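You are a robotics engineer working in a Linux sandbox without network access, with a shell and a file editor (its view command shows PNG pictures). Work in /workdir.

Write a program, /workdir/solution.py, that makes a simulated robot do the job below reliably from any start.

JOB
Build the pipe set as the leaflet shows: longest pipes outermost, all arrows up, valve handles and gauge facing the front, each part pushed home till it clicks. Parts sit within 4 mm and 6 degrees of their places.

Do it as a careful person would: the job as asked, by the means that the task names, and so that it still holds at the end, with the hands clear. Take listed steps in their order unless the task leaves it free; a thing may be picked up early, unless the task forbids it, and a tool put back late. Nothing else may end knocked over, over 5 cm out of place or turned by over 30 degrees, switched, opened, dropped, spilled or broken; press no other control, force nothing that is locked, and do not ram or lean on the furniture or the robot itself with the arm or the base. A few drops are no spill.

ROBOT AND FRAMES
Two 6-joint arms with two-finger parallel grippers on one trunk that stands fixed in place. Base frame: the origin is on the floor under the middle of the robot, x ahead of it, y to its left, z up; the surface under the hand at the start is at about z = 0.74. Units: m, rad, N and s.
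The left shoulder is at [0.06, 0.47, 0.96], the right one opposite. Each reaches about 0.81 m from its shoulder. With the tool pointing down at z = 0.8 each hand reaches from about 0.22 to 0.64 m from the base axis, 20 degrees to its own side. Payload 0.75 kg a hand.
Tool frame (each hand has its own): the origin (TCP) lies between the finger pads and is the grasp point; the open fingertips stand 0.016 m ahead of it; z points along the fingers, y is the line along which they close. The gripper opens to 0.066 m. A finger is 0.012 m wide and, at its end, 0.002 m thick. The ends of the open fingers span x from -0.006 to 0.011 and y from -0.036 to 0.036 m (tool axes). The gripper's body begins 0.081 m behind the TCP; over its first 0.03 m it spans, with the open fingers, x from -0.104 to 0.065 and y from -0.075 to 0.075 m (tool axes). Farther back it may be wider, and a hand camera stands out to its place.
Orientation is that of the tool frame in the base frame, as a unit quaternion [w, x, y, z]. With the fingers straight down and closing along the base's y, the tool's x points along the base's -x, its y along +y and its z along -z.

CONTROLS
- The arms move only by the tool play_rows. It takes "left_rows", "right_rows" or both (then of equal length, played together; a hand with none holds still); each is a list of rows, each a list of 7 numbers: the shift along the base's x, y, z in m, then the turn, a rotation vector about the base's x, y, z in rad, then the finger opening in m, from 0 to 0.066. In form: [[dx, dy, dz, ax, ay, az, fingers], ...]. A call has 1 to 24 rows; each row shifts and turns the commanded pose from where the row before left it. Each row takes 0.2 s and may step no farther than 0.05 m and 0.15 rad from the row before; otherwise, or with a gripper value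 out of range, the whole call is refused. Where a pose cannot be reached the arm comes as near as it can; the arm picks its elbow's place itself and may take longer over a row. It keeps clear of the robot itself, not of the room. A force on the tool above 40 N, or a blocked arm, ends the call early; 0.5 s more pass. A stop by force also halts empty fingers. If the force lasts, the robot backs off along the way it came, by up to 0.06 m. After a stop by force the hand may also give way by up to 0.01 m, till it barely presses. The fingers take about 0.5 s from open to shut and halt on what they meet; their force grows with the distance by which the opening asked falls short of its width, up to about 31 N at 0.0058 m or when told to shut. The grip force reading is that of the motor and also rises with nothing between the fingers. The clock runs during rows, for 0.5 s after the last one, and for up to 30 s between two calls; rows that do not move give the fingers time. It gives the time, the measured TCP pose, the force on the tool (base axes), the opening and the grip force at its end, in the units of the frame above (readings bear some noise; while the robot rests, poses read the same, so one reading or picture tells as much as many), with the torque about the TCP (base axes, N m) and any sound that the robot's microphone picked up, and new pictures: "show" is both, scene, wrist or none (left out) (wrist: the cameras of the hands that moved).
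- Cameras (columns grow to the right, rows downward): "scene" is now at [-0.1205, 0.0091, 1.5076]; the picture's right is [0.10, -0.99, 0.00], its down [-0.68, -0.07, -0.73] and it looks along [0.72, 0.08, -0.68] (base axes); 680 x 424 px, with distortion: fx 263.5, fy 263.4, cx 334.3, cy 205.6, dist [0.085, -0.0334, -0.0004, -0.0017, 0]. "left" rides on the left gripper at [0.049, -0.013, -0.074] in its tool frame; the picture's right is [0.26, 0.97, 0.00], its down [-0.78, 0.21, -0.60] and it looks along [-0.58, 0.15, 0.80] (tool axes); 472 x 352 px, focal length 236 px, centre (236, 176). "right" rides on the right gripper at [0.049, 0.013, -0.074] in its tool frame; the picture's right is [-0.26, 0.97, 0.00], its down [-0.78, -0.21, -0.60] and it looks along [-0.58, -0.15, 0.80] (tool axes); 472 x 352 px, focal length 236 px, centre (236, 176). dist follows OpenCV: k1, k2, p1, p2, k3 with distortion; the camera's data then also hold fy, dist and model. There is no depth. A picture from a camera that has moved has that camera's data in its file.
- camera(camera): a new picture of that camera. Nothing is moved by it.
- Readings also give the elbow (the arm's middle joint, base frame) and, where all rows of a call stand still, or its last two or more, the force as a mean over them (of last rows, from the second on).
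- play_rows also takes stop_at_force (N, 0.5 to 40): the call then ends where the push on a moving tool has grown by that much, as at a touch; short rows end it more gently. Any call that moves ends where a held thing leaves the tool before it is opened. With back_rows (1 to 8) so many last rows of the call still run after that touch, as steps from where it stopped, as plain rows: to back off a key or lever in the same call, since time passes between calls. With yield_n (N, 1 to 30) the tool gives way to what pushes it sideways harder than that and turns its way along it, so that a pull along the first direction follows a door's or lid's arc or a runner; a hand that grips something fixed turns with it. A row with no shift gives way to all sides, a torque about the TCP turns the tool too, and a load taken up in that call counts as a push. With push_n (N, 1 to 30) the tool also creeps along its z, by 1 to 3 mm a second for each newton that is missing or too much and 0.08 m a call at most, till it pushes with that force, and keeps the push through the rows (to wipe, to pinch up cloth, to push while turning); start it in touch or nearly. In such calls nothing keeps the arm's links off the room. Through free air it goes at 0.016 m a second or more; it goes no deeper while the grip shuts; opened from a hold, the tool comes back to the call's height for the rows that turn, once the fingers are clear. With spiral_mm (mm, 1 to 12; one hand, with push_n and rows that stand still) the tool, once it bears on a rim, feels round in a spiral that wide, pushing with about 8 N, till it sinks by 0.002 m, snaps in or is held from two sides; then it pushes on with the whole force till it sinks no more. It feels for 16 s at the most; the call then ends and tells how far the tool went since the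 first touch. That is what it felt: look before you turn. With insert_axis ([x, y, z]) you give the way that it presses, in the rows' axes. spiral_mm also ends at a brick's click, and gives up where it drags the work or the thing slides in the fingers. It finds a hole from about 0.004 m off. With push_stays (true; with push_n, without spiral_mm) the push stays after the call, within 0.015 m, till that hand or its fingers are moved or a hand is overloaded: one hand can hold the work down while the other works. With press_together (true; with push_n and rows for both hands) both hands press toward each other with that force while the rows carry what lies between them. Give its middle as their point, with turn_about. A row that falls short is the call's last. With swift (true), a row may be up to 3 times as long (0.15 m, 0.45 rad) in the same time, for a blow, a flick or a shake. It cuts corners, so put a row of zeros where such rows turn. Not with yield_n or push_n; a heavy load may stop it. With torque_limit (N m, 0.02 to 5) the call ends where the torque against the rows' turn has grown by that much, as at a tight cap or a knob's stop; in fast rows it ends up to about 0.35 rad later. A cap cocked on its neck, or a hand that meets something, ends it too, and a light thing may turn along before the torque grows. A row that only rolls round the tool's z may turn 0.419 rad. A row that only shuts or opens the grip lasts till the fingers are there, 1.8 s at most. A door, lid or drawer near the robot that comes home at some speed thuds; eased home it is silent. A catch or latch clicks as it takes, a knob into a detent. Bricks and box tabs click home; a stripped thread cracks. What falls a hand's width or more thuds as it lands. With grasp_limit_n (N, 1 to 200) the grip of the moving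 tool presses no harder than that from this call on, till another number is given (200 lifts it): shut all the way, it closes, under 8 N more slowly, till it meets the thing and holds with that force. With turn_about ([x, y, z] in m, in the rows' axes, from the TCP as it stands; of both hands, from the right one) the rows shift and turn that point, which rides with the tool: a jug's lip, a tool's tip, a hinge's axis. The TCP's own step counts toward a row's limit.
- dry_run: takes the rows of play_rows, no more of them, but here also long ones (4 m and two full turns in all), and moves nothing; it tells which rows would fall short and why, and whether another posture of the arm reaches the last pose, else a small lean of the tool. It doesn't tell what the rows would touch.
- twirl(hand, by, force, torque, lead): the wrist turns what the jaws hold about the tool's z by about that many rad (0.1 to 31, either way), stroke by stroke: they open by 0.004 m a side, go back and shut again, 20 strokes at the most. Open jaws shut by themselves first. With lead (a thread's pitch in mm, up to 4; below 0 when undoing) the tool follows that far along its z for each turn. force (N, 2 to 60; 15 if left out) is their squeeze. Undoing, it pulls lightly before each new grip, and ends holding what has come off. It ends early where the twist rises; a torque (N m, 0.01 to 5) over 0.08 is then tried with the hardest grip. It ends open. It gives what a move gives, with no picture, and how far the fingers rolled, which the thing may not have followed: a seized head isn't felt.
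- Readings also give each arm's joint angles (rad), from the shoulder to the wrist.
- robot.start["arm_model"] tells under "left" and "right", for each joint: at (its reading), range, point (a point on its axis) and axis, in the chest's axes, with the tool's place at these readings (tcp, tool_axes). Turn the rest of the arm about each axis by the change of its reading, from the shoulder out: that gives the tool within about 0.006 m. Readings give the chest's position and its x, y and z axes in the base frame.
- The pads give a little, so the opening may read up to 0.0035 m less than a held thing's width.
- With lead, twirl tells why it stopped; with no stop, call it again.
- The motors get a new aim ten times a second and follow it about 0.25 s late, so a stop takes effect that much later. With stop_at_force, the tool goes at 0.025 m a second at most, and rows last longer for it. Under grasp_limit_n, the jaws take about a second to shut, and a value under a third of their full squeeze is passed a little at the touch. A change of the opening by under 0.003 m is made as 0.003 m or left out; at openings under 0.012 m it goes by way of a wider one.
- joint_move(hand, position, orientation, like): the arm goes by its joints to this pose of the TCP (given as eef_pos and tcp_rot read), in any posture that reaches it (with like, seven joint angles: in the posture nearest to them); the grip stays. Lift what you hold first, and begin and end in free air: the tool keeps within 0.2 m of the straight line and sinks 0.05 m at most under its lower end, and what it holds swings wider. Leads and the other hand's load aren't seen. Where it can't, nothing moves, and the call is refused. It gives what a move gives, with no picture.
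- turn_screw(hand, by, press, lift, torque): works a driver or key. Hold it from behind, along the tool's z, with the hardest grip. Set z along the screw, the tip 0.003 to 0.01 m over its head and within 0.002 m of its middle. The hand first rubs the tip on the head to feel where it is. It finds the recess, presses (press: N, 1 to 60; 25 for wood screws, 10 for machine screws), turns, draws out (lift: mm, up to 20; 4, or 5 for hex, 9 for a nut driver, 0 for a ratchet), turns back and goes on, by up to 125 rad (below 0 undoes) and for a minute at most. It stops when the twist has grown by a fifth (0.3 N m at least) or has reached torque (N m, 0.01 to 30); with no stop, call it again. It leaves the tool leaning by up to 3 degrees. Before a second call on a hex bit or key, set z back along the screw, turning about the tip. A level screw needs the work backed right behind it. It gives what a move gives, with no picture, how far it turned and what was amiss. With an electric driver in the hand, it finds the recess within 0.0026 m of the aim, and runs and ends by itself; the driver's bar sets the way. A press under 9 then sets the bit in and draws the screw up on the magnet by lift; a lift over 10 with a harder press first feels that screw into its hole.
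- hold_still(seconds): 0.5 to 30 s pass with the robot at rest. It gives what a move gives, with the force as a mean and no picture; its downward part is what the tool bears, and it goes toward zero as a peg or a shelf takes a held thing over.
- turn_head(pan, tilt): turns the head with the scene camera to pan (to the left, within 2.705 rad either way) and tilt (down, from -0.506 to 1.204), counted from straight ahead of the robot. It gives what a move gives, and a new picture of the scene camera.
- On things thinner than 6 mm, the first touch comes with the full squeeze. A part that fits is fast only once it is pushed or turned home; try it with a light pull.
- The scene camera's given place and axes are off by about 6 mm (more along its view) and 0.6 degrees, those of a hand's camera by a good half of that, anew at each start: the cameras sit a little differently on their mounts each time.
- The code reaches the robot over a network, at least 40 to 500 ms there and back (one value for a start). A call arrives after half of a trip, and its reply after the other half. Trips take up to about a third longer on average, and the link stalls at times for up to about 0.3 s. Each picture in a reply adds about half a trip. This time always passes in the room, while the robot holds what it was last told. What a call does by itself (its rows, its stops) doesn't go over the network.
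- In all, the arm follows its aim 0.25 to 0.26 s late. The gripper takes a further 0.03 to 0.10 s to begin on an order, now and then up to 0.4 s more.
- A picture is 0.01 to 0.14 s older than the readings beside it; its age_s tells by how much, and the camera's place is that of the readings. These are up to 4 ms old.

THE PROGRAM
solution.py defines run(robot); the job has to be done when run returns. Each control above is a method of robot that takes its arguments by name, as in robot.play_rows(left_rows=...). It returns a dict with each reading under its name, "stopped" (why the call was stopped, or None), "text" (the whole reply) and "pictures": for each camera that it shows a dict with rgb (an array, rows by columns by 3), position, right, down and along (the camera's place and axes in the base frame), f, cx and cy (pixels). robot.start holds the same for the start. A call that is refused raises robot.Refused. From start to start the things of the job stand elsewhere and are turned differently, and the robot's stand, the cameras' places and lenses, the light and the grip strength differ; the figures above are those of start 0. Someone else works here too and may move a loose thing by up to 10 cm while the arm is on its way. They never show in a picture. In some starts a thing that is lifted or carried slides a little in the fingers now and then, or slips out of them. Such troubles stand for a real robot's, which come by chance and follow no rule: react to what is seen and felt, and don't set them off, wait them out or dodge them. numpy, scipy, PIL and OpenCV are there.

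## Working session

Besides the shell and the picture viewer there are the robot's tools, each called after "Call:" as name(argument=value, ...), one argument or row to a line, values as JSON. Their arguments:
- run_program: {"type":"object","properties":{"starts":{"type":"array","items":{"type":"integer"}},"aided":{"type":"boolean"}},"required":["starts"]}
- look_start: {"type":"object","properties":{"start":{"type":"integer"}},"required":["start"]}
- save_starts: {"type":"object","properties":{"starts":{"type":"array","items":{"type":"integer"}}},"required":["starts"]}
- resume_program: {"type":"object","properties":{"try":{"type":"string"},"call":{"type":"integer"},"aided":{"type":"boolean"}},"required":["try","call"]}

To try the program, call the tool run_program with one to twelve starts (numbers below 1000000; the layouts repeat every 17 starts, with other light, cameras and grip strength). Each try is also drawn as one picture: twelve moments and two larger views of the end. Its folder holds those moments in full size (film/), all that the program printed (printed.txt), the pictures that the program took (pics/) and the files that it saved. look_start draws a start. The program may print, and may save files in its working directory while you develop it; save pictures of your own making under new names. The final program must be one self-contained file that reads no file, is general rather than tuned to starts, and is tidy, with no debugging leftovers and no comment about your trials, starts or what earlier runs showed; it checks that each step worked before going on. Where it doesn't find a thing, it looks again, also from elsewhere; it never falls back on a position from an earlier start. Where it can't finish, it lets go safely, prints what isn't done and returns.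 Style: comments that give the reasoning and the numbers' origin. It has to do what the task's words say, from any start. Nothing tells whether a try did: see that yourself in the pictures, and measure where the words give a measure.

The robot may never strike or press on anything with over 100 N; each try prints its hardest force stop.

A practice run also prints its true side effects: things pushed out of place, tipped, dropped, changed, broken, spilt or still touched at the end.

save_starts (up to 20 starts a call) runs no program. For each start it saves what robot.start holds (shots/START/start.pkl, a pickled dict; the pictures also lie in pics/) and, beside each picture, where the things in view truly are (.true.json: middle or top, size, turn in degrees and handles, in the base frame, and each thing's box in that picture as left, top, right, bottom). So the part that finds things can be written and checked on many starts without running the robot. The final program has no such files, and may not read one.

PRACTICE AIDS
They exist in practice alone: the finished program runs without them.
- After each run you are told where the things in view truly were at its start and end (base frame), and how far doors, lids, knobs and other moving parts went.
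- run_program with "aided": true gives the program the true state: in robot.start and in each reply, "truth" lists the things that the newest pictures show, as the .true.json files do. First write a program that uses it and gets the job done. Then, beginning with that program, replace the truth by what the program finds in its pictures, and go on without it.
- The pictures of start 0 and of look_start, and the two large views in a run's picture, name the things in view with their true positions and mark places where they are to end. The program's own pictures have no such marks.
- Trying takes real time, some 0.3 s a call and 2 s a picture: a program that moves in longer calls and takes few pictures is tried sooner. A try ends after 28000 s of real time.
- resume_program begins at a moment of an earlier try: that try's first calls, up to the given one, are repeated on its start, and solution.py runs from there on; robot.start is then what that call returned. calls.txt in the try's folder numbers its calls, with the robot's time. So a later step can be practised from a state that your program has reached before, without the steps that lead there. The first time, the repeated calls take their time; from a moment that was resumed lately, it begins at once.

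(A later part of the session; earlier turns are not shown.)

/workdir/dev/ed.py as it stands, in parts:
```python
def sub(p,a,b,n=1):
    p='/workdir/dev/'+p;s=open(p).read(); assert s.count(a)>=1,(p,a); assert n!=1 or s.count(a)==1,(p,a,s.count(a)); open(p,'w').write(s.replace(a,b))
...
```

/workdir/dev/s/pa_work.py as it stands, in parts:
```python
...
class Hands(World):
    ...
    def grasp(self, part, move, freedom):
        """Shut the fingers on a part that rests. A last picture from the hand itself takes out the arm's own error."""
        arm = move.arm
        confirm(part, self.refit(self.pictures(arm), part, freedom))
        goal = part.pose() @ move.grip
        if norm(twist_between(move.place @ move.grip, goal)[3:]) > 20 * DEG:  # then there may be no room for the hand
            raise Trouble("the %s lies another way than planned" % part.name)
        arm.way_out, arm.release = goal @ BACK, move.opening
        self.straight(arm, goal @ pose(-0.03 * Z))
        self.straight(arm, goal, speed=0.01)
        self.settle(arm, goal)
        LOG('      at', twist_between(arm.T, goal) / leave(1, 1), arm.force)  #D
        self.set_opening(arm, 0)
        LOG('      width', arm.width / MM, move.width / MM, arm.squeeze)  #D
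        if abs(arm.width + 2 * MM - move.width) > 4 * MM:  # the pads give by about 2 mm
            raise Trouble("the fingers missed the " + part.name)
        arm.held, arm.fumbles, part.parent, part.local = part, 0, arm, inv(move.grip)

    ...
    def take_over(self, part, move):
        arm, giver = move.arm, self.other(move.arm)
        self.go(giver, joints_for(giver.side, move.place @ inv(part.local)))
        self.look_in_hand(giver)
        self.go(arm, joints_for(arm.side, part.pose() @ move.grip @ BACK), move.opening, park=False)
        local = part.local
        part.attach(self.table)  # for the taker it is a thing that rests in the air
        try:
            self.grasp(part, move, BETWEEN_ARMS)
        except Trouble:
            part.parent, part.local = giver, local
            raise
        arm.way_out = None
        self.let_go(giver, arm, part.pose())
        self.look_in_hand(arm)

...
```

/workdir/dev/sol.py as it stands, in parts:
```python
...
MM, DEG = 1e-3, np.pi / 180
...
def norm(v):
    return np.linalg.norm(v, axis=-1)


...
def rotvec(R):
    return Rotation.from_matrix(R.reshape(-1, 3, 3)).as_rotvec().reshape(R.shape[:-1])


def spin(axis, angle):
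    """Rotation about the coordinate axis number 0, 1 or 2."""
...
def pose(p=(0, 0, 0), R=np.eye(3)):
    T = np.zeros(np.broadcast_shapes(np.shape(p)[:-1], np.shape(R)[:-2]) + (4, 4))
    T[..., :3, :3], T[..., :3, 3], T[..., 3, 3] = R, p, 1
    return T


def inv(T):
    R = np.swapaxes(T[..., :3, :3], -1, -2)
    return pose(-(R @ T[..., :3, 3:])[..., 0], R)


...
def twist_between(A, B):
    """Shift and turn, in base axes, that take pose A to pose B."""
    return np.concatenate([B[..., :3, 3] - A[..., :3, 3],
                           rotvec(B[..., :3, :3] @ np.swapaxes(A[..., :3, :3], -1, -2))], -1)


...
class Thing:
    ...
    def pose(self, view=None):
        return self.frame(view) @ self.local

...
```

```bash
cd /workdir/dev; cat s/p7_space.py s/p8_world.py
```

```text
# ----------------------------------------------------------------------------------------------
# Keeping clear. Obstacles are points on surfaces; the arm that moves is a set of balls.
# ----------------------------------------------------------------------------------------------

PLATFORM_X, PLATFORM_Z = 0.18, 0.83  # the front and the top of the robot's own stand
COLUMN_RADIUS, COLUMN_Z = 0.1, 1.0   # the foot of each arm on it
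UNSEEN_X, UNSEEN_Y = 0.3, 0.605      # the survey does not look beside the robot, where a wall may stand
LINK_RADIUS, LINK_CORE = 0.04, 0.025  # round an arm with its motors, and round its bare tubes
BODY_MARGIN = 4 * MM
HAND_SKIN, FINGER_SKIN, LINK_SKIN = (s.points[thinned(s.points, gap * MM)] for s, gap in (
    (Shape(HAND_SOLIDS), 8), (Shape(FINGERS[1]), 3), (Shape(LINK), 15)))


def hand_skin(opening):
    finger = FINGER_SKIN + Y * opening / 2
    return np.vstack([HAND_SKIN, finger, finger * [1, -1, 1]])


def arm_skin(side, q, opening):
    links = [apply(T, LINK_SKIN) for _, T in robot_solids(side, q, opening)[3:]]
    return np.vstack([apply(tool_pose(side, q), hand_skin(opening)), *links])


def hand_balls(T, opening):
    """The balls of the hand's body and of its fingers, each as (centres, radii), for a stack of poses."""
    finger = FINGER_BALLS[:, :3] + np.reshape(opening, (-1, 1, 1)) * Y / 2
    return [(apply(T, BODY_BALLS[:, :3]), BODY_BALLS[:, 3] + BODY_MARGIN),
            (apply(T, np.concatenate([finger, finger * [1, -1, 1]], 1)), np.tile(FINGER_BALLS[:, 3], 2))]


def tree_of(points):
    return cKDTree(points, leafsize=32, balanced_tree=False)


def room_among(tree, groups, room):
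    """Cut down room, one number for each pose, to the gap between its balls and the tree's points."""
    room = room + np.zeros(len(groups[0][0]))
    for centres, radii in groups:
        left = room > -5 * MM  # those that are hopeless already need no more work
        if left.any():
            gaps = tree.query(centres[left], distance_upper_bound=np.max(radii) + room.max())[0] - radii
            room[left] = np.minimum(room[left], gaps.min(1))
    return room


def strange_obstacles(views, table, scene):
    """Points on whatever else stands behind and beside the work: the leaflet, walls, other kits.

    They stand where the pictures show neither table nor a known thing, and reach as high as
    no picture sees past them.
    """
    evidence, step = Evidence(views, table, scene), 0.015
    cells = np.mgrid[0.2:0.95:step, -0.85:0.85:step, TABLE_Z + 0.004:1.15:step].transpose(1, 2, 3, 0)
    clear, strange = np.zeros((2, *cells.shape[:3]), bool)
    for k, (seen, shown) in enumerate(zip(evidence.seen, evidence.shown)):
        at, visible = evidence.look_up(k, cells)
        bare = cv2.erode(((seen == TABLE) | (seen == shown) & (shown == WOOD)).astype(np.uint8), np.ones((2, 2))) > 0
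        clear |= visible & bare[at]
        strange |= visible & ~bare[at] & np.isin(shown[at], (TABLE, OTHER))
    # Near the robot, what is not table is the floor beyond its edge.
    outskirts = (cells[..., 0, 0] > 0.45) | (abs(cells[..., 0, 1]) > 0.57) & (cells[..., 0, 0] > 0.29)
    ground = cv2.morphologyEx((strange[..., 0] & ~clear[..., 0] & outskirts).astype(np.uint8), cv2.MORPH_OPEN, np.ones((3, 3)))
    solid = np.logical_and.accumulate(~clear, 2) & (cv2.dilate(ground, np.ones((2, 2)))[..., None] > 0)
    return cells[solid & ~binary_erosion(solid, border_value=1)]


class Space:
    """All that one arm has to keep clear of. Where nothing else helps, the margins to things shrink by brush."""

    def __init__(self, arm, points, table, brush):
        self.arm, self.tree, self.table, self.brush = arm, tree_of(points), table, brush

    def room(self, Q, opening, load=None, enough=12 * MM):
        """The least gap round the arm, and round the points of its load (tool axes), in each posture."""
        joints, axes, T = chain(self.arm.side, Q)
        links = np.concatenate([np.linspace(joints[:, k], joints[:, k + 1], 7, axis=1)[:, 1:] for k in (1, 2)], 1)
        bend = joints[:, 2] - UPPER_ARM[0] * unit(np.cross(axes[:, 1], joints[:, 2] - joints[:, 1]))  # behind the elbow
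        hand = hand_balls(T, opening) + ([] if load is None else [(apply(T, load), 2 * MM)])
        groups = [*hand, (links, LINK_RADIUS), (bend[:, None], LINK_CORE)]
        # The hand can fold back onto its own arm; the last stretch of the forearm is meant to be near it.
        body, radii = hand[0]
        gaps = [norm(body[:, ::3, None] - links[:, None, :-2]).min(2) - radii[::3] - LINK_CORE]
        for centres, radii in hand:
            off_axis = norm((centres - SHOULDER[self.arm.side])[..., :2])
            gaps.append(np.maximum(off_axis - COLUMN_RADIUS, centres[..., 2] - COLUMN_Z) - radii)
        for centres, radii in groups:
            x, y, z = np.moveaxis(centres, -1, 0)
            height = (centres - self.table[:3, 3]) @ self.table[:3, 2] + 2 * MM  # brushing the table does no harm
            gaps += [gap - radii for gap in (height, np.maximum(x - PLATFORM_X, z - PLATFORM_Z),
                                             np.maximum(x - UNSEEN_X, UNSEEN_Y - abs(y)))]
        room = np.minimum(enough, np.hstack(gaps).min(1))
        return room_among(self.tree, [(centres, radii - self.brush) for centres, radii in groups], room)

    def route(self, goal, opening, load=None):
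        """A paced path from here to the goal: the roomiest that is found, and the slower the tighter it is."""
        for room in np.array([25, 16, 10, 6, 3]) * MM:
            way = self.waypoints(goal, opening, load, room)
            if way is not None:
                return np.vstack([paced(self.arm.side, np.linspace(a, b, 20), 9 * MM + room) for a, b in zip(way, way[1:])])
        raise Trouble("there is no clear way for the %s arm" % self.arm.side)

    def waypoints(self, goal, opening, load, room):
        """Postures from here to the goal, such that straight joint moves between them keep that room.

        The shortest way through random postures is checked leg by leg, and legs that fail are struck off.
        """
        side, ends = self.arm.side, np.array([self.arm.q, goal])
        T, end_room = tool_pose(side, ends), self.room(ends, opening, load, room)

        def spare(Q):
            """The room beyond what is needed. Near both ends it may be as tight as it is there."""
            away = np.array([norm(apply(tool_pose(side, Q), HAND_CORNERS) - apply(end, HAND_CORNERS)).max(1) for end in T])
            needed = np.minimum((end_room[:, None] - 1.5 * MM + 4 * room * away).min(0), room - 1e-6)
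            return self.room(Q, opening, load, room) - needed

        # From either end: up, back along the fingers, towards the shoulder and a little to any side.
        near = T[RNG.integers(2, size=200)]
        ways = [1.2 * Z, -near[:, :3, 2], unit(SHOULDER[side] - near[:, :3, 3]), 0.5 * RNG.normal(size=(200, 3))]
        near[:, :3, 3] += sum(way * RNG.uniform(0, 0.55, (200, 1)) ** 3 for way in ways)
        nodes = joints_for(side, near)
        nodes[120:, 3:] = ends[0, 3:] + RNG.uniform(size=(80, 3)) * (ends[1, 3:] - ends[0, 3:])
        nodes[170:, :3] = posture(self.arm, 0.33, 0.37, 1.08, 0, 0)[:3] + RNG.normal(0, (0.5, 0.25, 0.25), (30, 3))
        nodes = nodes[leeway(nodes) > 0]
        nodes = np.vstack([ends, nodes[spare(nodes) >= 0]])
        lengths = norm((nodes[:, None] - nodes) * JOINT_LEVERS) + 1e-9
        costs, passed = lengths + 0.03, set()
        for _ in range(80):
            before = dijkstra(costs, indices=1, return_predecessors=True)[1]
            if before[0] < 0:
                break
            way = [0]
            while way[-1] != 1:
                way.append(before[way[-1]])
            for a, b in set(zip(way, way[1:])) - passed:
                Q = np.linspace(nodes[a], nodes[b], int(lengths[a, b] / 0.012) + 5)
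                gaps = spare(Q)
                if gaps.min() < 0:
                    # Other legs that pass near the worst posture are likely to fail as well, so they are tried later.
                    off = (nodes - Q[gaps.argmin()]) * JOINT_LEVERS
                    squares = (off ** 2).sum(1)[:, None]
                    ahead = (squares - off @ off.T) / lengths
                    nearest = np.clip(ahead, 0, lengths)
                    costs += 0.2 * np.exp(-(squares - 2 * ahead * nearest + nearest ** 2) / 0.08 ** 2)
                    costs[a, b] = costs[b, a] = np.inf
                    break
                passed.add((a, b))
            else:
                return nodes[way]


HAND_CORNERS = np.array([(0, 0, 16), (-122, 0, -96), (63, 0, -70), (0, 76, -72), (0, -76, -72)]) * MM
JOINT_LEVERS = np.array([0.6, 0.6, 0.45, 0.2, 0.2, 0.13])  # about how far the hand moves for a radian of each joint
# ----------------------------------------------------------------------------------------------
# The scene, and moving and looking about in it.
# ----------------------------------------------------------------------------------------------

# Poses of the left tool (x, y, z, azimuth, pitch) that show all of its half of the table and
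# exercise every joint for the calibration; the right arm mirrors them, half a round later.
SURVEY = [(0.45, 0.21, 1.03, 0, 20), (0.40, 0.12, 1.02, -50, -10), (0.33, 0.09, 0.99, -20, -15),
          (0.38, 0.05, 1.03, 30, -15), (0.30, 0.12, 0.95, -15, 15), (0.34, 0.26, 1.02, -10, -15),
          (0.29, 0.30, 0.95, 20, 15), (0.29, 0.48, 0.95, -35, 15), (0.30, 0.51, 1.03, -100, -15),
          (0.41, 0.47, 1.03, -100, -15), (0.40, 0.44, 1.02, -60, -15), (0.41, 0.31, 1.02, 20, -15)]
PARKING = [(0.33, 0.37, 1.04, -25, 15), (0.3, 0.45, 1.09, 0, 25), (0.3, 0.46, 1.2, 0, 50)]
PATCHES = np.mgrid[0.33:0.6:0.25, -0.45:0.5:0.225].reshape(2, -1).T  # one picture of a search shows about that much
RESTING = leave([3, 3, 0], [0, 0, 1])


def gone(tally, share=0.3):
    """Whether too few of a thing's edges were found. Even white before a white wall shows 0.4 of them."""
    found, due = tally
    return due > 40 and found < share * due


def posture(arm, x, y, z, azimuth, pitch):
    mirror = 1 if arm.side == "left" else -1
    return joints_for(arm.side, pose((x, mirror * y, z), tool_axes(mirror * azimuth * DEG, pitch * DEG)))


class World(Rig):
    def __init__(self, robot, things):
        super().__init__(robot)
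        self.things, self.table = things, Thing("table", None, local=pose(Z * TABLE_Z))
        self.strange = np.zeros((0, 3))
        self.focus = np.array([0.42, 0, TABLE_Z])  # where the work goes on, and so where to look after a trouble

    @property
    def scene(self):
        return [t for t in self.things if all(a.local is not None for a in t.lineage())]

    def stand_straight(self, thing):
        """A loose thing that stands on the bare table cannot lean or sink in, whatever a fit says. Tells whether it is one."""
        T = thing.local
        held_up = any((abs(apply(inv(t.local), T[:3, 3])) < t.shape.points.max(0))[:2].all() for t in self.scene if t.flat)
        if held_up or abs(T[2, 2]) < 0.93 or apply(T, thing.shape.points)[:, 2].min() > 8 * MM:
            return False
        T = moved(T, np.r_[0, 0, 0, turn_between(T[:3, 2], np.sign(T[2, 2]) * Z)], apply(T, thing.middle))
        thing.local = pose(-Z * apply(T, thing.shape.points)[:, 2].min()) @ T
        return True

    def freedom(self, thing, shift, turn):
        """How far a fit may move a loose thing."""
        if thing.flat:
            return RESTING
        return leave([shift, shift, 0.6], [0.2, 0.2, turn]) if self.stand_straight(thing) else leave(shift, turn)

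    def space(self, arm, without=(), others=None, brush=0):
        """What the arm has to keep clear of, with the other arm as it stands or in the given postures."""
        other = self.other(arm)
        points = [apply(t.pose(), t.shape.points) for t in self.scene if t is not arm.held and t not in without]
        points += [arm_skin(other.side, q, other.width) for q in ([other.q] if others is None else others)]
        return Space(arm, np.vstack([self.strange, *points]), self.table.local, brush)

    def go(self, arm, goal, opening=None, park=True):
        """Take a clear way to that posture, after the other arm has parked.

        Empty fingers go to the opening at once or, with none given, open wide at the end, out of the camera's way.
        """
        if arm.adrift:
            self.jump(arm, arm.q)
            LOG('    resync', arm.side, (arm.aim - arm.reading - lag(arm.side, arm.q)) * 1e3)  #D
        if park:
            self.park(self.other(arm), goal)
        load = None
        if arm.held:
            points = apply(arm.held.local, arm.held.shape.points)
            load = points[thinned(points, 8 * MM)]
        elif opening is not None:
            arm.opening = float(opening)
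        self.follow({arm: self.space(arm).route(goal, max(arm.width, arm.opening), load)})
        if not arm.held and opening is None and arm.opening < WIDE:
            self.set_opening(arm, WIDE)

    def park(self, arm, others_goal=None):
        """Go to the first parking place that leaves the other arm room, now and at its goal."""
        other, places = self.other(arm), np.array([posture(arm, *place) for place in PARKING])
        space = self.space(arm, others=[other.q] + [others_goal] * (others_goal is not None))
        q = places[space.room(places, WIDE, enough=0.06).argmax()]
        if norm(arm.q - q) > 0.1:
            self.go(arm, q, park=False)

    def viewpoint(self, arm, points, distance, liking, others=None):
        """A posture from which the arm's camera sees the points, and the share that it sees.

        liking(directions to the camera) rates the sides to look from, from 0 to 1.
        """
        n, middle, camera = 3000, points.mean(0), arm.camera()
        R = tool_axes(RNG.uniform(-np.pi, np.pi, n), RNG.uniform(-0.5, 1.6, n)) @ spin(2, RNG.normal(0, 0.35, n))
        # The picture is clear in its middle, between the fingers, and on the side away from them.
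        rays = unit(np.c_[RNG.normal(0, 0.1, n), RNG.uniform(-0.4, 0, n), np.ones(n)])
        reach = distance * RNG.uniform(1, 1.9, n)
        T = pose(middle - (R @ apply(camera, rays * reach[:, None])[..., None])[..., 0], R)
        Q, eyes = joints_for(arm.side, T), apply(T, camera[:3, 3])
        worth = (liking(unit(eyes - middle)) * distance / reach * (leeway(Q) > 0.05)
                 * np.exp(-0.5 * norm((Q - arm.q) * JOINT_LEVERS)))
        order = np.argsort(-worth)[:np.clip(np.count_nonzero(worth), 1, 300)]
        order = order[(self.space(arm, others=others).room(Q[order], WIDE, enough=0.02) > 0.015) & (worth[order] > 0)][:25]
        if not len(order):
            return None, 0
        other, things = self.other(arm), [(t.shape.solids, t.pose()) for t in self.scene]

        def share(k):
            """A point counts as seen if it is a little within or behind a thing, but not behind a hand."""
            rays, far = unit(points - eyes[k]), norm(points - eyes[k])
            hands = robot_solids(other.side, other.q, other.width) + robot_solids(arm.side, Q[k], WIDE)
            return np.mean((cast(eyes[k], rays, things)[0] > far - 0.02) & (cast(eyes[k], rays, hands)[0] > far))

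        seen = np.array([share(k) for k in order])
        best = np.argmax(worth[order] * seen ** 3)
        return Q[order[best]], seen[best]

    def look_at(self, points, distance, count, liking):
        """So many pictures of the points, each from a new side, by the nearest empty hand that can."""
        views, middle = [], points.mean(0)

        def worth(d):
            return liking(d) * np.prod([np.sin(angle_between(d, v.eye - middle)) ** 2 for v in views], 0)

        for arm in sorted(self.arms, key=lambda a: norm(SHOULDER[a.side] - middle)):
            while len(views) < count and not arm.held:
                q, seen = self.viewpoint(arm, points, distance, worth, others=[])
                if seen < 0.4:
                    break
                self.go(arm, q)
                views += self.pictures(arm)
        return views

    def search(self, around):
        """Check the scene round a place; then go on over the table, nearest places first, till nothing is missing."""
        views, patch = [], 0.08 * ring(1, 0.5) + Z * (TABLE_Z + 0.04)
        for k, spot in enumerate([around[:2], *PATCHES[np.argsort(norm(PATCHES - around[:2]))]]):
            views += self.look_at(patch + np.r_[spot, 0], 0.24, 2 if k else 3, lambda d: d[:, 2] > 0.7)
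            if not views:
                continue
            loose = [t for t in self.scene if t.parent is self.table]
            tallies = fit(views, {t: self.freedom(t, 1.5, 2) for t in loose}, self.scene, 6,
                          slack={view: leave(1.5, 0.3) for view in views})
            # What has slid along its own length still shows many of its edges, so all that fits poorly is sought anew.
            doubtful = {t: t.local for t in loose if gone(tallies[t], 0.5)}
            for thing in doubtful:
                thing.local = None
            sought = [t for t in self.things if t.local is None]
            LOG('    search', k, len(views), [(t.name, tallies[t].round() if t in loose else None) for t in sought])  #D
            find(views, self.table, self.scene, sought)
            LOG('      found', [(t.name, t.centre() / MM) for t in sought if t.local is not None])  #D
            missing = [t for t in sought if t.local is None and (t not in doubtful or gone(tallies[t]))]
            for thing, local in doubtful.items():
                if thing.local is None and (thing.flat or thing not in missing):
                    thing.local = local  # till a board or holder is found, the arms keep clear of where it was
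            if not missing:
                return
        raise Trouble("the %s is nowhere to be seen" % missing[0].name)

    def survey(self):
        """Look over the bare table with both hands at once."""
        views = []
        for k in range(len(SURVEY)):
            goals = {arm: posture(arm, *SURVEY[k - lag]) for arm, lag in zip(self.arms, (0, len(SURVEY) // 2))}
            if k:
                self.follow({arm: paced(arm.side, np.linspace(arm.q, q, 20)) for arm, q in goals.items()})
            else:
                for arm in reversed(self.arms):
                    self.jump(arm, goals[arm])
            views += self.pictures(*self.arms)
        return views

    def take_in(self, views):
        """Calibrate the arms and find everything."""
        known = calibrate(self.arms, views)
        find(views, self.table, [], [t for t in self.things if t.flat])
        fit(views, {self.table: leave([0, 0, 3], [0.3, 0.3, 0]), **{t: RESTING for t in self.scene}}, self.scene, 6, known=known)
        find(views, self.table, self.scene, [t for t in self.things if t.local is None])
        fit(views, {self.table: leave([0, 0, 2], [0.2, 0.2, 0]), **{t: self.freedom(t, 2, 2) for t in self.scene}},
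            self.scene, 4, known=known)
        self.strange = strange_obstacles(views, self.table, self.scene)
```

```bash
cd /workdir/dev; cat s/p9_grips.py
```

```text
# ----------------------------------------------------------------------------------------------
# Planning how to hold a part. Where no grip serves both to pick it up and to put it in, it is
# passed to the other hand or set down on the table on the way.
# ----------------------------------------------------------------------------------------------

PAD_X = 3 * MM      # the middle of the pads lies this far from the TCP, towards the camera
STAND_OFF = 0.045   # the fingers come and go in a straight line over this distance
LIFT = 0.035        # clears the pipe stand's holes, which are 21 mm deep
HOVER = 0.015       # the first gap between a part and what it goes in
LEAST_ROOM = 2.5 * MM
SET_DOWN_COST, PASSING_COST = 4, 3.5  # a poor grip costs about 1, a tight fit for the hand about as much
TURNS = np.arange(24) * 15 * DEG


@dataclass
class Grips:
    """Tool poses in a part's frame. Those in one row are the same but for the part's symmetry."""
    T: np.ndarray
    width: np.ndarray
    opening: np.ndarray
    cost: np.ndarray


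@dataclass(eq=False)
class Part(Thing):
    sites: list = ()            # to grip: (middle, lines along which the fingers may close, width, cost), in mm
    base: Thing = None          # what it goes in or on
    seat: np.ndarray = None     # its pose there, in that thing's frame
    travel: float = DEPTH * MM  # from the first touch to home
    crown: np.ndarray = None    # where on its top the fingertips can press it home
    wings: list = ()            # the sides to which its handle or dial stands out
    off: np.ndarray = None      # how far from home it was seen after it had clicked and been let go

    def roll_sight(self, d):
        """How well its turn about its own z shows, from 0 to 1, to a camera in the direction d (its own axes)."""
        sights = [(1 - (d @ np.cross(Z, wing)) ** 2) * (d @ wing > -0.5) for wing in self.wings]
        return np.max(sights, 0) if sights else 1

    def variants(self, T):
        """Tool poses in the part's frame that come to the same as T."""
        return T[..., None, :, :] if self.front else pose(R=spin(2, TURNS)) @ T[..., None, :, :]

    @cached_property
    def grips(self):
        return self.find_grips(TURNS, (4, 11))

    @cached_property
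    def fine_grips(self):
        return self.find_grips(spread(2 * np.pi, 6 * DEG), (5, 10, 13))

    def find_grips(self, pitches, depths):
        """All grips in which only the pads touch it, each with the least opening that gets the fingers on and off.

        A depth tells how far ahead of the TCP the site lies; the nearer to the fingertips, the less sure the hold.
        """
        T, rows = [], []
        for (middle, lines, width, cost), depth in itertools.product(self.sites, depths):
            R = np.vstack([along(line) @ spin(0, np.pi / 2) @ spin(1, pitches) for line in lines])
            T.append(pose(np.array(middle) * MM, R) @ pose((-PAD_X, 0, -depth * MM)))
            rows += [(width * MM, cost + ((depth - 4) / 9) ** 2)] * len(R)
        T, (width, cost), tree = np.vstack(T), np.transpose(rows), tree_of(self.shape.points)
        if not self.front:
            T = pose(R=spin(2, RNG.uniform(0, TURNS[1], len(T)))) @ T  # so that their variants fill each other's gaps
        # The fingers must be clear all the way as they shut, of a valve's handle for one.
        unsolved = np.all([room_among(tree, hand_balls(T, width + 2 * gap), 5 * MM) > min(gap, 3 * MM) - 0.7 * MM
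                           for gap in np.array([0, 2, 4, 6.5, 9]) * MM], 0)
        opening = np.zeros(len(T))
        for wider in np.array([13, 21, 30]) * MM:
            tried, room = np.minimum(width + wider, WIDE), np.where(unsolved, 5 * MM, -1)
            for back in np.linspace(0, STAND_OFF, 4):
                room = room_among(tree, hand_balls(T @ pose(-back * Z), tried), room)
            opening[room > 4 * MM], unsolved = tried[room > 4 * MM], unsolved & (room <= 4 * MM)
        return Grips(*(x[opening > 0] for x in (self.variants(T), width, opening, cost)))


def awkwardness(q, T):
    """The cost of working in a posture: near a joint's limit, or with the camera not looking from below."""
    return np.where(leeway(q) > 0.08, 2 * np.exp(-leeway(q).clip(0) / 0.14) + 0.6 * abs(T[..., 2, 0] + 0.7), np.inf)


def tightness(space, T, width, opening, rise):
    """The cost of coming to each tool pose with open fingers and of rising from it with the part, or the reverse."""
    cost, q = np.zeros(len(T)), joints_for(space.arm.side, T)
    room = np.full(len(T), 12 * MM)
    stages = [(T @ pose(-back * Z), opening, 0) for back in np.linspace(0, STAND_OFF, 4)]
    # Shut on the part, the fingers are bound to be near what it sits in.
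    stages += [(pose(up[:, None] * Z) @ T, width, 2 * MM) for up in np.linspace(0, rise, 4)]
    for stage, fingers, allowed in stages:
        Q = joints_for(space.arm.side, stage)
        cost[(leeway(Q) < 0.03) | (abs(Q - q).max(1) > 0.9)] = np.inf
        left = (room > LEAST_ROOM) & (cost == 0)
        if left.any():
            room[left] = np.minimum(room[left], space.room(Q[left], fingers[left]) + allowed)
    cost += 3 * np.exp(-leeway(Q).clip(0) / 0.07)  # a part is lined up at the top, where the arm is stretched most
    return np.where(room > LEAST_ROOM, cost + 2.5 * np.exp(-room.clip(0) / (4 * MM)), np.inf)


def meeting(spaces, giver, grip, width, opening, offers):
    """A place in the air where one hand, with that grip, can pass a part to the other.

    The offers are grips (with their costs) from which the taker can put it in. Gives the cost,
    the part's pose, and the taker's grip, width and opening.
    """
    arms = [spaces[giver].arm, spaces[1 - giver].arm]
    backs = pose(-np.linspace(0, STAND_OFF, 4)[:, None] * Z)
    swept = tree_of(np.vstack([apply(grip, hand_skin(width)), *apply(grip @ backs, hand_skin(opening))]))
    G, (wide, shut, cost) = offers.T.reshape(-1, 4, 4), np.repeat([offers.opening, offers.width, offers.cost], offers.T.shape[1], 1)
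    room = room_among(swept, hand_balls(G, shut), 15 * MM)
    for back in backs:
        room = room_among(swept, hand_balls(G @ back, wide), room)
    cost = np.where(room > 6 * MM, cost + 2 * np.exp(-room.clip(0) / (6 * MM)), np.inf)
    for k in np.argsort(cost + RNG.uniform(0, 0.3, len(cost)))[:min(4, np.isfinite(cost).sum())]:
        n, side = 1500, np.sign(SHOULDER[arms[0].side][1])
        R = tool_axes(-side * RNG.uniform(0, 2, n), RNG.uniform(0, 1.9, n)) @ spin(2, RNG.uniform(-np.pi, np.pi, n))
        places = pose(RNG.uniform((0.26, -0.15, 0.9), (0.5, 0.15, 1.12), (n, 3)), R) @ inv(grip)
        Q = np.array([joints_for(arm.side, places[:, None] @ g @ backs[[0, -1]]) for arm, g in zip(arms, (grip, G[k]))])
        ease = np.where(abs(Q[:, :, 0] - Q[:, :, 1]).max((0, 2)) < 0.6, leeway(Q).min((0, 2)), 0)
        for i in np.argsort(-np.minimum(ease, 0.45) + 0.2 * places[:, 2, 3])[:12]:
            links = [tree_of(arm_skin(arm.side, q[i, 0], WIDE)[-2 * len(LINK_SKIN):]) for arm, q in zip(arms, Q)]
            if ease[i] > 0.12 and all(
                    min(space.room(q[i], WIDE, enough=0.04).min(), tree.query(arm_skin(space.arm.side, q[i, 0], WIDE)[::9])[0].min())
                    > 0.03 for space, q, tree in zip((spaces[giver], spaces[1 - giver]), Q, links[::-1])):
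                return cost[k] + PASSING_COST, places[i], G[k], shut[k], wide[k]
    return (np.inf,)


def cheapest(legs, resting, holding):
    """The least costs of having the part at each rest and in each grip, by putting it down and taking it up."""
    for _ in range(3):
        holding = np.minimum(holding, (resting[:, None, None] + legs).min(0))
        resting = np.r_[resting[:2], np.minimum(resting, (holding + legs).min((1, 2)) + SET_DOWN_COST)[2:]]
    return resting, holding


@dataclass
class Move:
    """What to do next: the arm is to pick, seat, set down or take over the part, which is then at that pose."""
    kind: str
    arm: Arm
    place: np.ndarray
    grip: np.ndarray
    width: float
    opening: float
    cost: float
    rise: float = 0


class Planner:
    """Finds the cheapest way of a part to its seat.

    The rests are its pose now, its seat, and places on the table; the rises tell how high it is
    lifted from each. cost[rest, arm, grip, variant] starts as a hopeful guess, and the room round
    the hand is checked only where that promises most. Daring adds chance, so that a way that
    has failed is not taken for ever.
    """

    def __init__(self, spaces, part, rests, rises, daring=0):
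        self.spaces, self.arms, self.rests, self.rises = spaces, [space.arm for space in spaces], rests, rises
        self.grips = part.fine_grips if spaces[0].brush else part.grips
        self.holder = part.parent if part.parent in self.arms else None
        if self.holder:
            as_held = (part.variants(inv(part.local)), self.holder.width + 2 * MM, self.holder.release, 0)
            self.grips = Grips(*(np.concatenate([old, [new]]) for old, new in zip(vars(self.grips).values(), as_held)))
        self.cost = np.full((len(rests), 2, *self.grips.T.shape[:2]), np.inf)
        for rest, cost in zip(rests, self.cost):
            T = rest @ self.grips.T
            above = apply(T, HAND_CORNERS)[..., 2].min(-1) > TABLE_Z - 0.01
            for a, arm in enumerate(self.arms):
                cost[a][above] = awkwardness(joints_for(arm.side, T[above]), T[above])
        self.cost += (self.grips.cost + daring * RNG.exponential(size=(2, len(self.grips.T))))[..., None] / 2
        # At the seat, the hand's own camera should see the part's turn, and what it goes in: below one side of its foot.
        foot = part.shape.points[part.shape.points[:, 2] < MM]
        mouths = foot[[foot[:, 0].argmin(), foot[:, 0].argmax()]] - 0.025 * Z
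        for a, arm in enumerate(self.arms):
            cameras, blind = (self.grips.T @ arm.camera()).reshape(-1, 4, 4), True
            for mouth in mouths:
                hidden = cast(mouth, unit(cameras[:, :3, 3] - mouth), [(part.shape.solids, np.eye(4))])[2] >= 0
                spot = apply(inv(cameras), mouth)
                blind &= hidden | (abs(spot[:, :2]) > (0.9, 0.68) * spot[:, 2:]).any(1)
            lacks = 1.5 * blind + 0.8 * (1 - part.roll_sight(unit(cameras[:, :3, 3] - part.middle)))
            self.cost[1, a] += lacks.reshape(self.grips.T.shape[:2])
        self.checked = np.isinf(self.cost)

    def check(self, promise):
        """Add the tightness to the entries with the best promise among those not yet checked."""
        promise = np.where(self.checked, np.inf, promise).ravel()
        some = np.argpartition(promise, 200)[:200]
        r, a, k, s = np.unravel_index(some[np.isfinite(promise[some])], self.cost.shape)
        for n in set(a):
            i = r[a == n], n, k[a == n], s[a == n]
            self.cost[i] += tightness(self.spaces[n], self.rests[i[0]] @ self.grips.T[i[2:]],
                                      self.grips.width[i[2]], self.grips.opening[i[2]], self.rises[i[0]])
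            self.checked[i] = True

    def picking_cost(self, lean=np.pi):
        """The cost of the best grip where the part is now, with fingers that are at most so far from pointing down."""
        only = np.full(self.cost.shape, np.inf)
        only[0, :, angle_between((self.rests[0] @ self.grips.T)[..., :3, 2], -Z) <= lean] = 0
        while not (self.checked | np.isinf(only)).flat[(self.cost + only).argmin()]:
            self.check(self.cost + only)
        return (self.cost + only).min()

    def offers(self, a):
        """The best grips with which that arm can seat the part."""
        only = np.full(self.cost.shape[:2] + (1, 1), np.inf)
        only[1, a] = 0
        for _ in range(3):
            self.check(self.cost + only)
        cost = np.where(self.checked[1, a], self.cost[1, a], np.inf).min(1) + self.grips.cost / 2
        k = np.argsort(cost)[:600 // self.grips.T.shape[1]]
        return Grips(self.grips.T[k], self.grips.width[k], self.grips.opening[k], cost[k])

    def best_move(self, aside=False):
        """The first move of the cheapest way to the seat, or aside to any of the other rests."""
        grips, nowhere = self.grips, np.full(len(self.rests), np.inf)
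        start, goal, holding = nowhere.copy(), nowhere.copy(), np.full(self.cost.shape[1:3], np.inf)
        goal[np.s_[2:] if aside else 1] = 0
        if self.holder:
            holding[self.arms.index(self.holder), -1] = 0
        else:
            start[0] = 0
        # What it takes to finish from each grip by way of the other hand; a guess till a meeting is planned.
        offers, meetings, passing = [] if aside else [self.offers(1), self.offers(0)], {}, np.full_like(holding, np.inf)
        for a, offer in enumerate(offers):
            passing[a] = PASSING_COST + offer.cost.min() + 1.5
        for _ in range(200):
            guess = self.cost + 0.5 * ~self.checked
            to_rest, to_grip = cheapest(guess.min(-1), start, holding)
            from_rest, from_grip = cheapest(guess.min(-1), goal, passing)
            taking = guess + (to_rest[:, None, None] + from_grip)[..., None]
            putting = guess + (to_grip + from_rest[:, None, None])[..., None]
            total, through = (to_grip + from_grip).min(), np.minimum(taking, putting)
            a, k = np.unravel_index((to_grip + passing).argmin(), passing.shape)
            if np.isinf(total):
                break
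            if (through[~self.checked] < total + 1e-6).any():
                self.check(through)
            elif (to_grip + passing)[a, k] < total + 1e-6 and (a, k) not in meetings:
                meetings[a, k] = meeting(self.spaces, a, grips.T[k, 0], grips.width[k], grips.opening[k], offers[a])
                passing[a, k] = meetings[a, k][0]
            else:
                break
        if self.holder:
            a, k = self.arms.index(self.holder), len(grips.T) - 1
            ways = np.where(self.checked[:, a, k], putting[:, a, k], np.inf)
            if meetings.get((a, k), [np.inf])[0] < ways.min():
                return Move("take_over", self.arms[1 - a], *meetings[a, k][1:], meetings[a, k][0])
            r, s = np.unravel_index(ways.argmin(), ways.shape)
        else:
            r, ways = 0, np.where(self.checked[0], taking[0], np.inf)
            a, k, s = np.unravel_index(ways.argmin(), ways.shape)
        return Move(("pick", "seat", "set_down")[min(r, 2)], self.arms[a], self.rests[r],
                    grips.T[k, s], grips.width[k], grips.opening[k], ways.min(), self.rises[r])
```

```bash
cd /workdir/dev; cat > /tmp/e1.py <<'EOF'
from ed import sub
sub('s/pa_work.py', """        if norm(twist_between(move.place @ move.grip, goal)[3:]) > 20 * DEG:  # then there may be no room for the hand
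""", """        if norm(twist_between(arm.T, goal)[3:]) > 20 * DEG:  # then there may be no room for the hand
""")
sub('s/pa_work.py', """        except Trouble:
            part.parent, part.local = giver, local
            raise
""", """        except Trouble:
            # Of what the taker has seen only the roll is kept; the rest bears its own arm's error.
            roll = rotvec((inv(giver.T @ local) @ part.pose())[:3, :3])[2]
            part.parent, part.local = giver, local @ pose(R=spin(2, roll))
            raise
""")
EOF
PYTHONPATH=. python3 /tmp/e1.py && python3 build.py; cat s/p2_shapes.py
```

```text
2507 lines
# ----------------------------------------------------------------------------------------------
# Shapes. Everything is made of turned and of convex solids, given in mm as measured in close-up
# pictures. They serve to recognise things, to fit their edges and to keep clear of them.
# ----------------------------------------------------------------------------------------------

TABLE, WOOD, WHITE, COPPER, RED, BLUE, YELLOW, GREY, BORE, ROBOT, OTHER = range(11)


class Lathe:
    """A turned solid. Rows: from z, to z, radius there, radius here, material."""

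    def __init__(self, rows, at=(0, 0, 0), axis=Z):
        self.T = pose(np.array(at) * MM, along(axis))
        rows = np.array(rows, float)
        self.z0, self.z1, self.r0, self.r1 = rows[:, :4].T * MM
        self.material = rows[:, 4].astype(int)
        self.slope = (self.r1 - self.r0) / (self.z1 - self.z0)
        low, high = self.z0.min(), self.z1.max()
        self.centre = apply(self.T, Z * (low + high) / 2)
        self.radius = np.hypot((high - low) / 2, max(self.r0.max(), self.r1.max()))
        self.circles = sorted(set(zip(np.r_[self.z0, self.z1], np.r_[self.r0, self.r1])))

    def cast(self, eye, rays):
        """Distance and material of the first hit of each ray."""
        o, d = (eye - self.T[:3, 3]) @ self.T[:3, :3], rays @ self.T[:3, :3]
        dz, r = d[:, 2:] + 1e-12, self.r0 + self.slope * (o[2] - self.z0)
        dd, od, oo = (d[:, :2] ** 2).sum(1)[:, None], (d[:, :2] @ o[:2])[:, None], o[:2] @ o[:2]
        a, b = dd - (self.slope * dz) ** 2, od - r * self.slope * dz
        disc = b * b - a * (oo - r * r)
        t = (-b - np.sqrt(np.maximum(disc, 0))) / (a + 1e-15)
        z = o[2] + t * dz
        t = np.where((disc > 0) & (z >= self.z0) & (z <= self.z1) & (t > 0), t, np.inf)
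        cap = (np.where(dz > 0, self.z0, self.z1) - o[2]) / dz
        on_cap = (oo + 2 * cap * od + cap * cap * dd < np.where(dz > 0, self.r0, self.r1) ** 2) & (cap > 0)
        t = np.where(on_cap, cap, t)
        return t.min(1), self.material[t.argmin(1)]

    def edges(self, eye, gap):
        """Points and tangents of all rims, and of the flanks as they are seen from the eye."""
        o, points, tangents = (eye - self.T[:3, 3]) @ self.T[:3, :3], [], []
        for z, r in self.circles:
            out = ring(r, gap)
            points.append(r * out + z * Z)
            tangents.append(out[:, [1, 0, 2]] * [-1, 1, 0])
        for z0, z1, r0, slope in zip(self.z0, self.z1, self.r0, self.slope):
            cosine, h = (r0 + slope * (o[2] - z0)) / (norm(o[:2]) + 1e-9), spread(z1 - z0, gap)
            for sign in (-1, 1) if abs(cosine) < 1 else ():
                out = spin(2, np.arctan2(o[1], o[0]) + sign * np.arccos(cosine))[:, 0]
                points.append(r0 * out + z0 * Z + np.outer(h, slope * out + Z))
                tangents.append(np.outer(np.ones(len(h)), unit(slope * out + Z)))
        return apply(self.T, np.vstack(points)), np.vstack(tangents) @ self.T[:3, :3].T

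    def skin(self, gap):
        """Points and normals all over each row, hidden ones included, and their materials."""
        found = []
        for z0, z1, r0, r1, slope, material in zip(self.z0, self.z1, self.r0, self.r1, self.slope, self.material):
            hoops = [(z0 + h, r0 + slope * h, 1, -slope) for h in spread(z1 - z0, gap, 1)]
            hoops += [(z, r, 0, up) for z, rim, up in ((z0, r0, -1), (z1, r1, 1)) for r in rim - spread(rim, gap)]
            for z, r, outward, up in hoops:
                out = ring(r, gap)
                found.append(np.c_[r * out + z * Z, unit(outward * out + up * Z), np.full(len(out), material)])
        found = np.vstack(found)
        return apply(self.T, found[:, :3]), found[:, 3:6] @ self.T[:3, :3].T, found[:, 6].astype(int)

    def contains(self, points):
        p = apply(inv(self.T), points)
        r, z = norm(p[:, :2])[:, None], p[:, 2:]
        return ((z > self.z0) & (z < self.z1) & (r < self.r0 + self.slope * (z - self.z0))).any(1)


class Hull:
    """The convex solid spanned by its corners."""

    def __init__(self, corners, material):
        self.corners, self.material = np.array(corners, float) * MM, material
        hull = ConvexHull(self.corners)
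        self.planes, face = np.unique(hull.equations.round(7), axis=0, return_inverse=True)
        self.triangles, self.normals = self.corners[hull.simplices], hull.equations[:, :3]
        face = face.ravel()
        self.lines = [np.delete(self.triangles[i], k, 0) for i, beside in enumerate(hull.neighbors)
                      for k, j in enumerate(beside) if face[i] < face[j]]
        self.centre = self.corners.mean(0)
        self.radius = norm(self.corners - self.centre).max()

    def cast(self, eye, rays):
        rate = rays @ self.planes[:, :3].T + 1e-12
        t = -(self.planes[:, :3] @ eye + self.planes[:, 3]) / rate
        enter, leave = np.where(rate < 0, t, -np.inf).max(1), np.where(rate > 0, t, np.inf).min(1)
        return np.where((enter < leave) & (enter > 0), enter, np.inf), np.full(len(rays), self.material)

    def edges(self, eye, gap):
        found = [(a + np.outer(h, unit(b - a)), np.outer(np.ones(len(h)), unit(b - a)))
                 for a, b in self.lines for h in [spread(norm(b - a), gap)]]
        return tuple(np.vstack(x) for x in zip(*found))

    def skin(self, gap):
        points, normals = [], []
        for (a, b, c), normal in zip(self.triangles, self.normals):
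            u, v = np.meshgrid(*(spread(norm(e), gap / 2, 1) / norm(e) for e in (b - a, c - a)))
            p = (a + u[..., None] * (b - a) + v[..., None] * (c - a))[u + v <= 1]
            points.append(p[thinned(p, gap)])
            normals.append(np.tile(normal, (len(points[-1]), 1)))
        return np.vstack(points), np.vstack(normals), np.full(sum(map(len, points)), self.material)

    def contains(self, points):
        return (points @ self.planes[:, :3].T + self.planes[:, 3] < 0).all(1)


def spread(length, gap, at_least=0):
    """Evenly spread places along a length, about a gap apart."""
    n = max(round(length / gap), at_least)
    return (np.arange(n) + 0.5) * length / max(n, 1)


def ring(radius, gap):
    """Outward directions round a circle, about a gap apart."""
    return spin(2, spread(2 * np.pi, gap / radius, 3))[..., 0]


def box(x, y, z, material):
    return Hull(list(itertools.product(x, y, z)), material)


def cast(eye, rays, things):
    """Distance, material and index of the first thing that each ray hits. Things: (solids, pose)."""
    depth, material, which = np.full(len(rays), 9.0), np.full(len(rays), TABLE), np.full(len(rays), -1)
    for k, (solids, T) in enumerate(things):
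        o, d = (eye - T[:3, 3]) @ T[:3, :3], rays @ T[:3, :3]
        centres, radii = np.array([s.centre for s in solids]) - o, np.array([s.radius for s in solids])
        near = (centres @ d.T) ** 2 > ((centres ** 2).sum(1) - radii ** 2)[:, None]
        for solid, i in zip(solids, map(np.flatnonzero, near)):
            if len(i):
                t, m = solid.cast(o, d[i])
                first = t < depth[i]
                depth[i[first]], material[i[first]], which[i[first]] = t[first], m[first], k
    return depth, material, which


SKIN_GAP = 2.5


class Shape:
    """Solids, with points on their common surface.

    Twins are the turns (rotation vectors) after which it looks much the same. A half turn about
    the axis flip changes next to nothing in its outline; signs may name the spot (a box, in mm)
    in which arrow heads or a dial tell those two ways apart.
    """

    def __init__(self, solids, twins=(), flip=None, signs=None):
        self.solids, self.flip, self.signs = solids, None, None
        points, normals, materials = (np.concatenate(x) for x in zip(*(s.skin(SKIN_GAP * MM) for s in solids)))
        bare = ~np.any([s.contains(points + normals * 0.02 * MM) for s in solids], 0)
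        self.points, self.normals, self.materials = points[bare], normals[bare], materials[bare]
        self.centre = (self.points.min(0) + self.points.max(0)) / 2
        self.radius, self.area = norm(self.points - self.centre).max(), bare.sum() * SKIN_GAP ** 2
        self.twins = [self.turned(turn) for turn in twins]
        if flip is not None:
            self.flip = self.turned(np.pi * flip)
        if signs:
            marked = box(*signs, OTHER).contains(self.points)
            self.signs, self.sign_normals = self.points[marked], self.normals[marked]

    def turned(self, turn):
        return moved(np.eye(4), np.r_[0, 0, 0, turn], self.centre * Z)


PIPE_RADIUS = 7.5
DEPTH = 27     # how far a pipe is in a socket when it has clicked
BEND = 38      # from a socket's mouth to the middle of its tee or elbow
PITCH = 90     # from one socket of the board to the next
RUN_Y, RUN_Z = 5, 37  # the axis of the pipe runs on the board
BOARD_HALF = np.array([205, 50]) * MM


def socket(mouth, inward, length, nut=WHITE):
    """A push-fit end: dark bore, collet, ribbed nut, collar, and the fitting's body as far as length."""
    return Lathe([(-0.05, 0, 7.7, 7.7, BORE), (0, 2, 11, 11, WHITE), (2, 2.8, 9.7, 9.7, WHITE),
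                  (2.8, 10.6, 10.4, 14.4, nut), (10.6, 24.5, 14.7, 14.7, nut), (24.5, 27.3, 14.2, 14.2, WHITE),
                  (27.3, length, 11, 11, WHITE)], mouth, inward)


def knee(at):
    """The ball at the corner of an elbow."""
    z = np.array([-10.9, -8, -3, 3, 8, 10.9])
    r = np.sqrt(11 ** 2 - z ** 2)
    return Lathe(np.c_[z[:-1], z[1:], r[:-1], r[1:], np.full(5, WHITE)], at)


def rod(start, end, radius, material):
    axis = np.subtract(end, start)
    return Lathe([(0, norm(axis), radius, radius, material)], start, axis)


def board_solids():
    """x runs from HOT to COLD, and the labels are at the front, which is -y."""
    solids = [box((-205, 205), (-50, 50), (0, 18), WOOD)]
    for side, colour in ((-1, RED), (1, BLUE)):
        def run(x, z=RUN_Z):
            return side * x, RUN_Y, z
        solids += [box((side * 25, side * 155), (-45, -23), (18, 18.2), colour), knee(run(45)),
                   socket(run(45 + BEND), -side * X, BEND), socket(run(135 - BEND), side * X, BEND),
                   socket(run(135 + BEND), -side * X, BEND), rod(run(83), run(97), PIPE_RADIUS, COPPER),
                   rod(run(173), run(205), PIPE_RADIUS, COPPER)]
        solids += [socket(run(x, RUN_Z + BEND), -Z, BEND) for x in (45, 135)]
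        solids += [Hull([(side * x + dx, RUN_Y + s * y, z) for dx in (-5, 5) for s in (-1, 1)
                         for y, z in ((9.5, 18), (9.5, 41), (4, 46.5))], WHITE) for x in (90, 186)]
    return solids


def pipe_solids(length, body, tape):
    r, cuts = PIPE_RADIUS, (0, length - 51, length - 29.7, length)
    bore = 6.8 if body == COPPER else 5.3
    return [Lathe([(a, b, r, r, m) for a, b, m in zip(cuts, cuts[1:], (body, tape, body))]
                  + [(-0.05, length + 0.05, bore, bore, BORE)])]


def cover_solids(colour):
    return [Lathe([(0, 0.8, 13.6, 14.2, colour), (0.8, 8.7, 14.2, 14.2, colour), (8.7, 12.7, 14.2, 12.3, colour),
                   (-0.05, 12.75, 7.7, 7.7, BORE)])]


def valve_solids(colour):
    head, shaft = [(-9.7, 42), (9.7, 42), (0, 56.4)], list(itertools.product((-4.3, 4.3), (21, 42)))
    return [socket((0, 0, 0), Z, 38), socket((0, 0, 76), -Z, 38), rod((0, 0, 38), (0, -16.4, 38), 7.6, WHITE),
            *(Hull([(x, y, z) for x, z in outline for y in (-24, -16.4)], colour) for outline in (head, shaft))]


def check_valve_solids():
    return [socket((0, 0, 0), Z, 31.3), socket((0, 0, 82), -Z, 31.3), rod((0, 0, 31.3), (0, 0, 50.7), 12.6, YELLOW)]


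def gauge_solids():
    corners = 12 * spin(2, np.arange(6) * np.pi / 3)[..., 0]
    case = [(-13, -11.5, 23.6, 24.6, WHITE), (-11.5, -4, 24.6, 24.6, WHITE), (-4, 9.7, 23.5, 23.5, WHITE),
            (9.7, 11, 23.5, 22, WHITE)]
    return [socket((0, 0, 0), Z, 34.2), Hull([*(corners + 34.2 * Z), *(corners + 41.2 * Z)], YELLOW),
            box((-6.1, 6.1), (-6.1, 6.1), (41.2, 54), YELLOW), Lathe(case, (0, 0, 77), Y)]


def plug_solids():
    return [Lathe([(0, 30, PIPE_RADIUS, PIPE_RADIUS, GREY), (30, 48, 9.4, 9.4, GREY)])]


def bridge_solids():
    solids = [rod((-7, 0, BEND), (7, 0, BEND), PIPE_RADIUS, COPPER)]
    for side, colour in ((-1, RED), (1, BLUE)):
        solids += [socket((side * 45, 0, 0), Z, BEND, colour), socket((side * 7, 0, BEND), side * X, BEND),
                   knee((side * 45, 0, BEND))]
    return solids


def pipe_stand_solids():
    return [box((-98, 98), (-55.5, 55.5), (0, 26), WOOD)]


def peg_board_solids():
    pegs = ((-72, -42), (-3.5, -42), (64, -42), (-73, 42), (16, 42), (75, 42))
    return [box((-100, 100), (-67.5, 67.5), (0, 12), WOOD), *(rod((*p, 12), (*p, 32), 6, WOOD) for p in pegs)]


# A finger, by slices along the tool's z: z, x from, x to, and how far its inner and outer faces
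# lie beyond half the opening. From the task's figures and the other hand's view of it.
FINGER = np.array([(16, -1, 8, 0, 2), (0, -7, 12, 0.5, 9), (-17.5, -14, 16, 2, 17), (-37.5, -24, 24, 4.5, 25),
                   (-52, -29, 28, 6, 28), (-72, -23, 21, 6, 28)])
# The rest of the hand as boxes: cross bar, motor, the big and the small camera, wrist.
HAND_BOXES = [((-37, 21), (-76, 76), (-96, -72)), ((-42, 14), (-24, 24), (-135, -96)),
              ((-122, -42), (-26, 26), (-138, -96)), ((21, 63), (-25, 25), (-92, -70)),
              ((-26, 26), (-26, 26), (-205, -135))]
FINGERS = [[Hull([(x, side * y, z) for z, *s in FINGER for x in s[:2] for y in s[2:]], ROBOT)] for side in (-1, 1)]
HAND_SOLIDS = [box(*b, ROBOT) for b in HAND_BOXES]


def finger_balls():
    """Balls (centre, radius) that fill the finger on the +y side."""
    balls = []
    for z in (14.5, 11, 7, 2, -4, -11, -19, -29, -41, -54, -66):
        x0, x1, y0, y1 = (np.interp(-z, -FINGER[:, 0], FINGER[:, k]) for k in range(1, 5))
        r = (y1 - y0) / 2
        balls += [(x, y0 + r, z, r) for x in np.linspace(x0 + 0.8 * r, x1 - 0.8 * r, 3)]
    return np.array(balls) * MM


def box_balls(sides):
    """Balls that fill a box, a little proud of its faces so as to cover most of its corners."""
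    r = min(b - a for a, b in sides) / 2
    grid = [np.linspace(a + r, b - r, int(np.ceil((b - a - 2 * r) / (1.5 * r))) + 1) for a, b in sides]
    return np.array([(*c, 1.2 * r) for c in itertools.product(*grid)]) * MM


FINGER_BALLS, BODY_BALLS = finger_balls(), np.vstack([box_balls(b) for b in HAND_BOXES])
```

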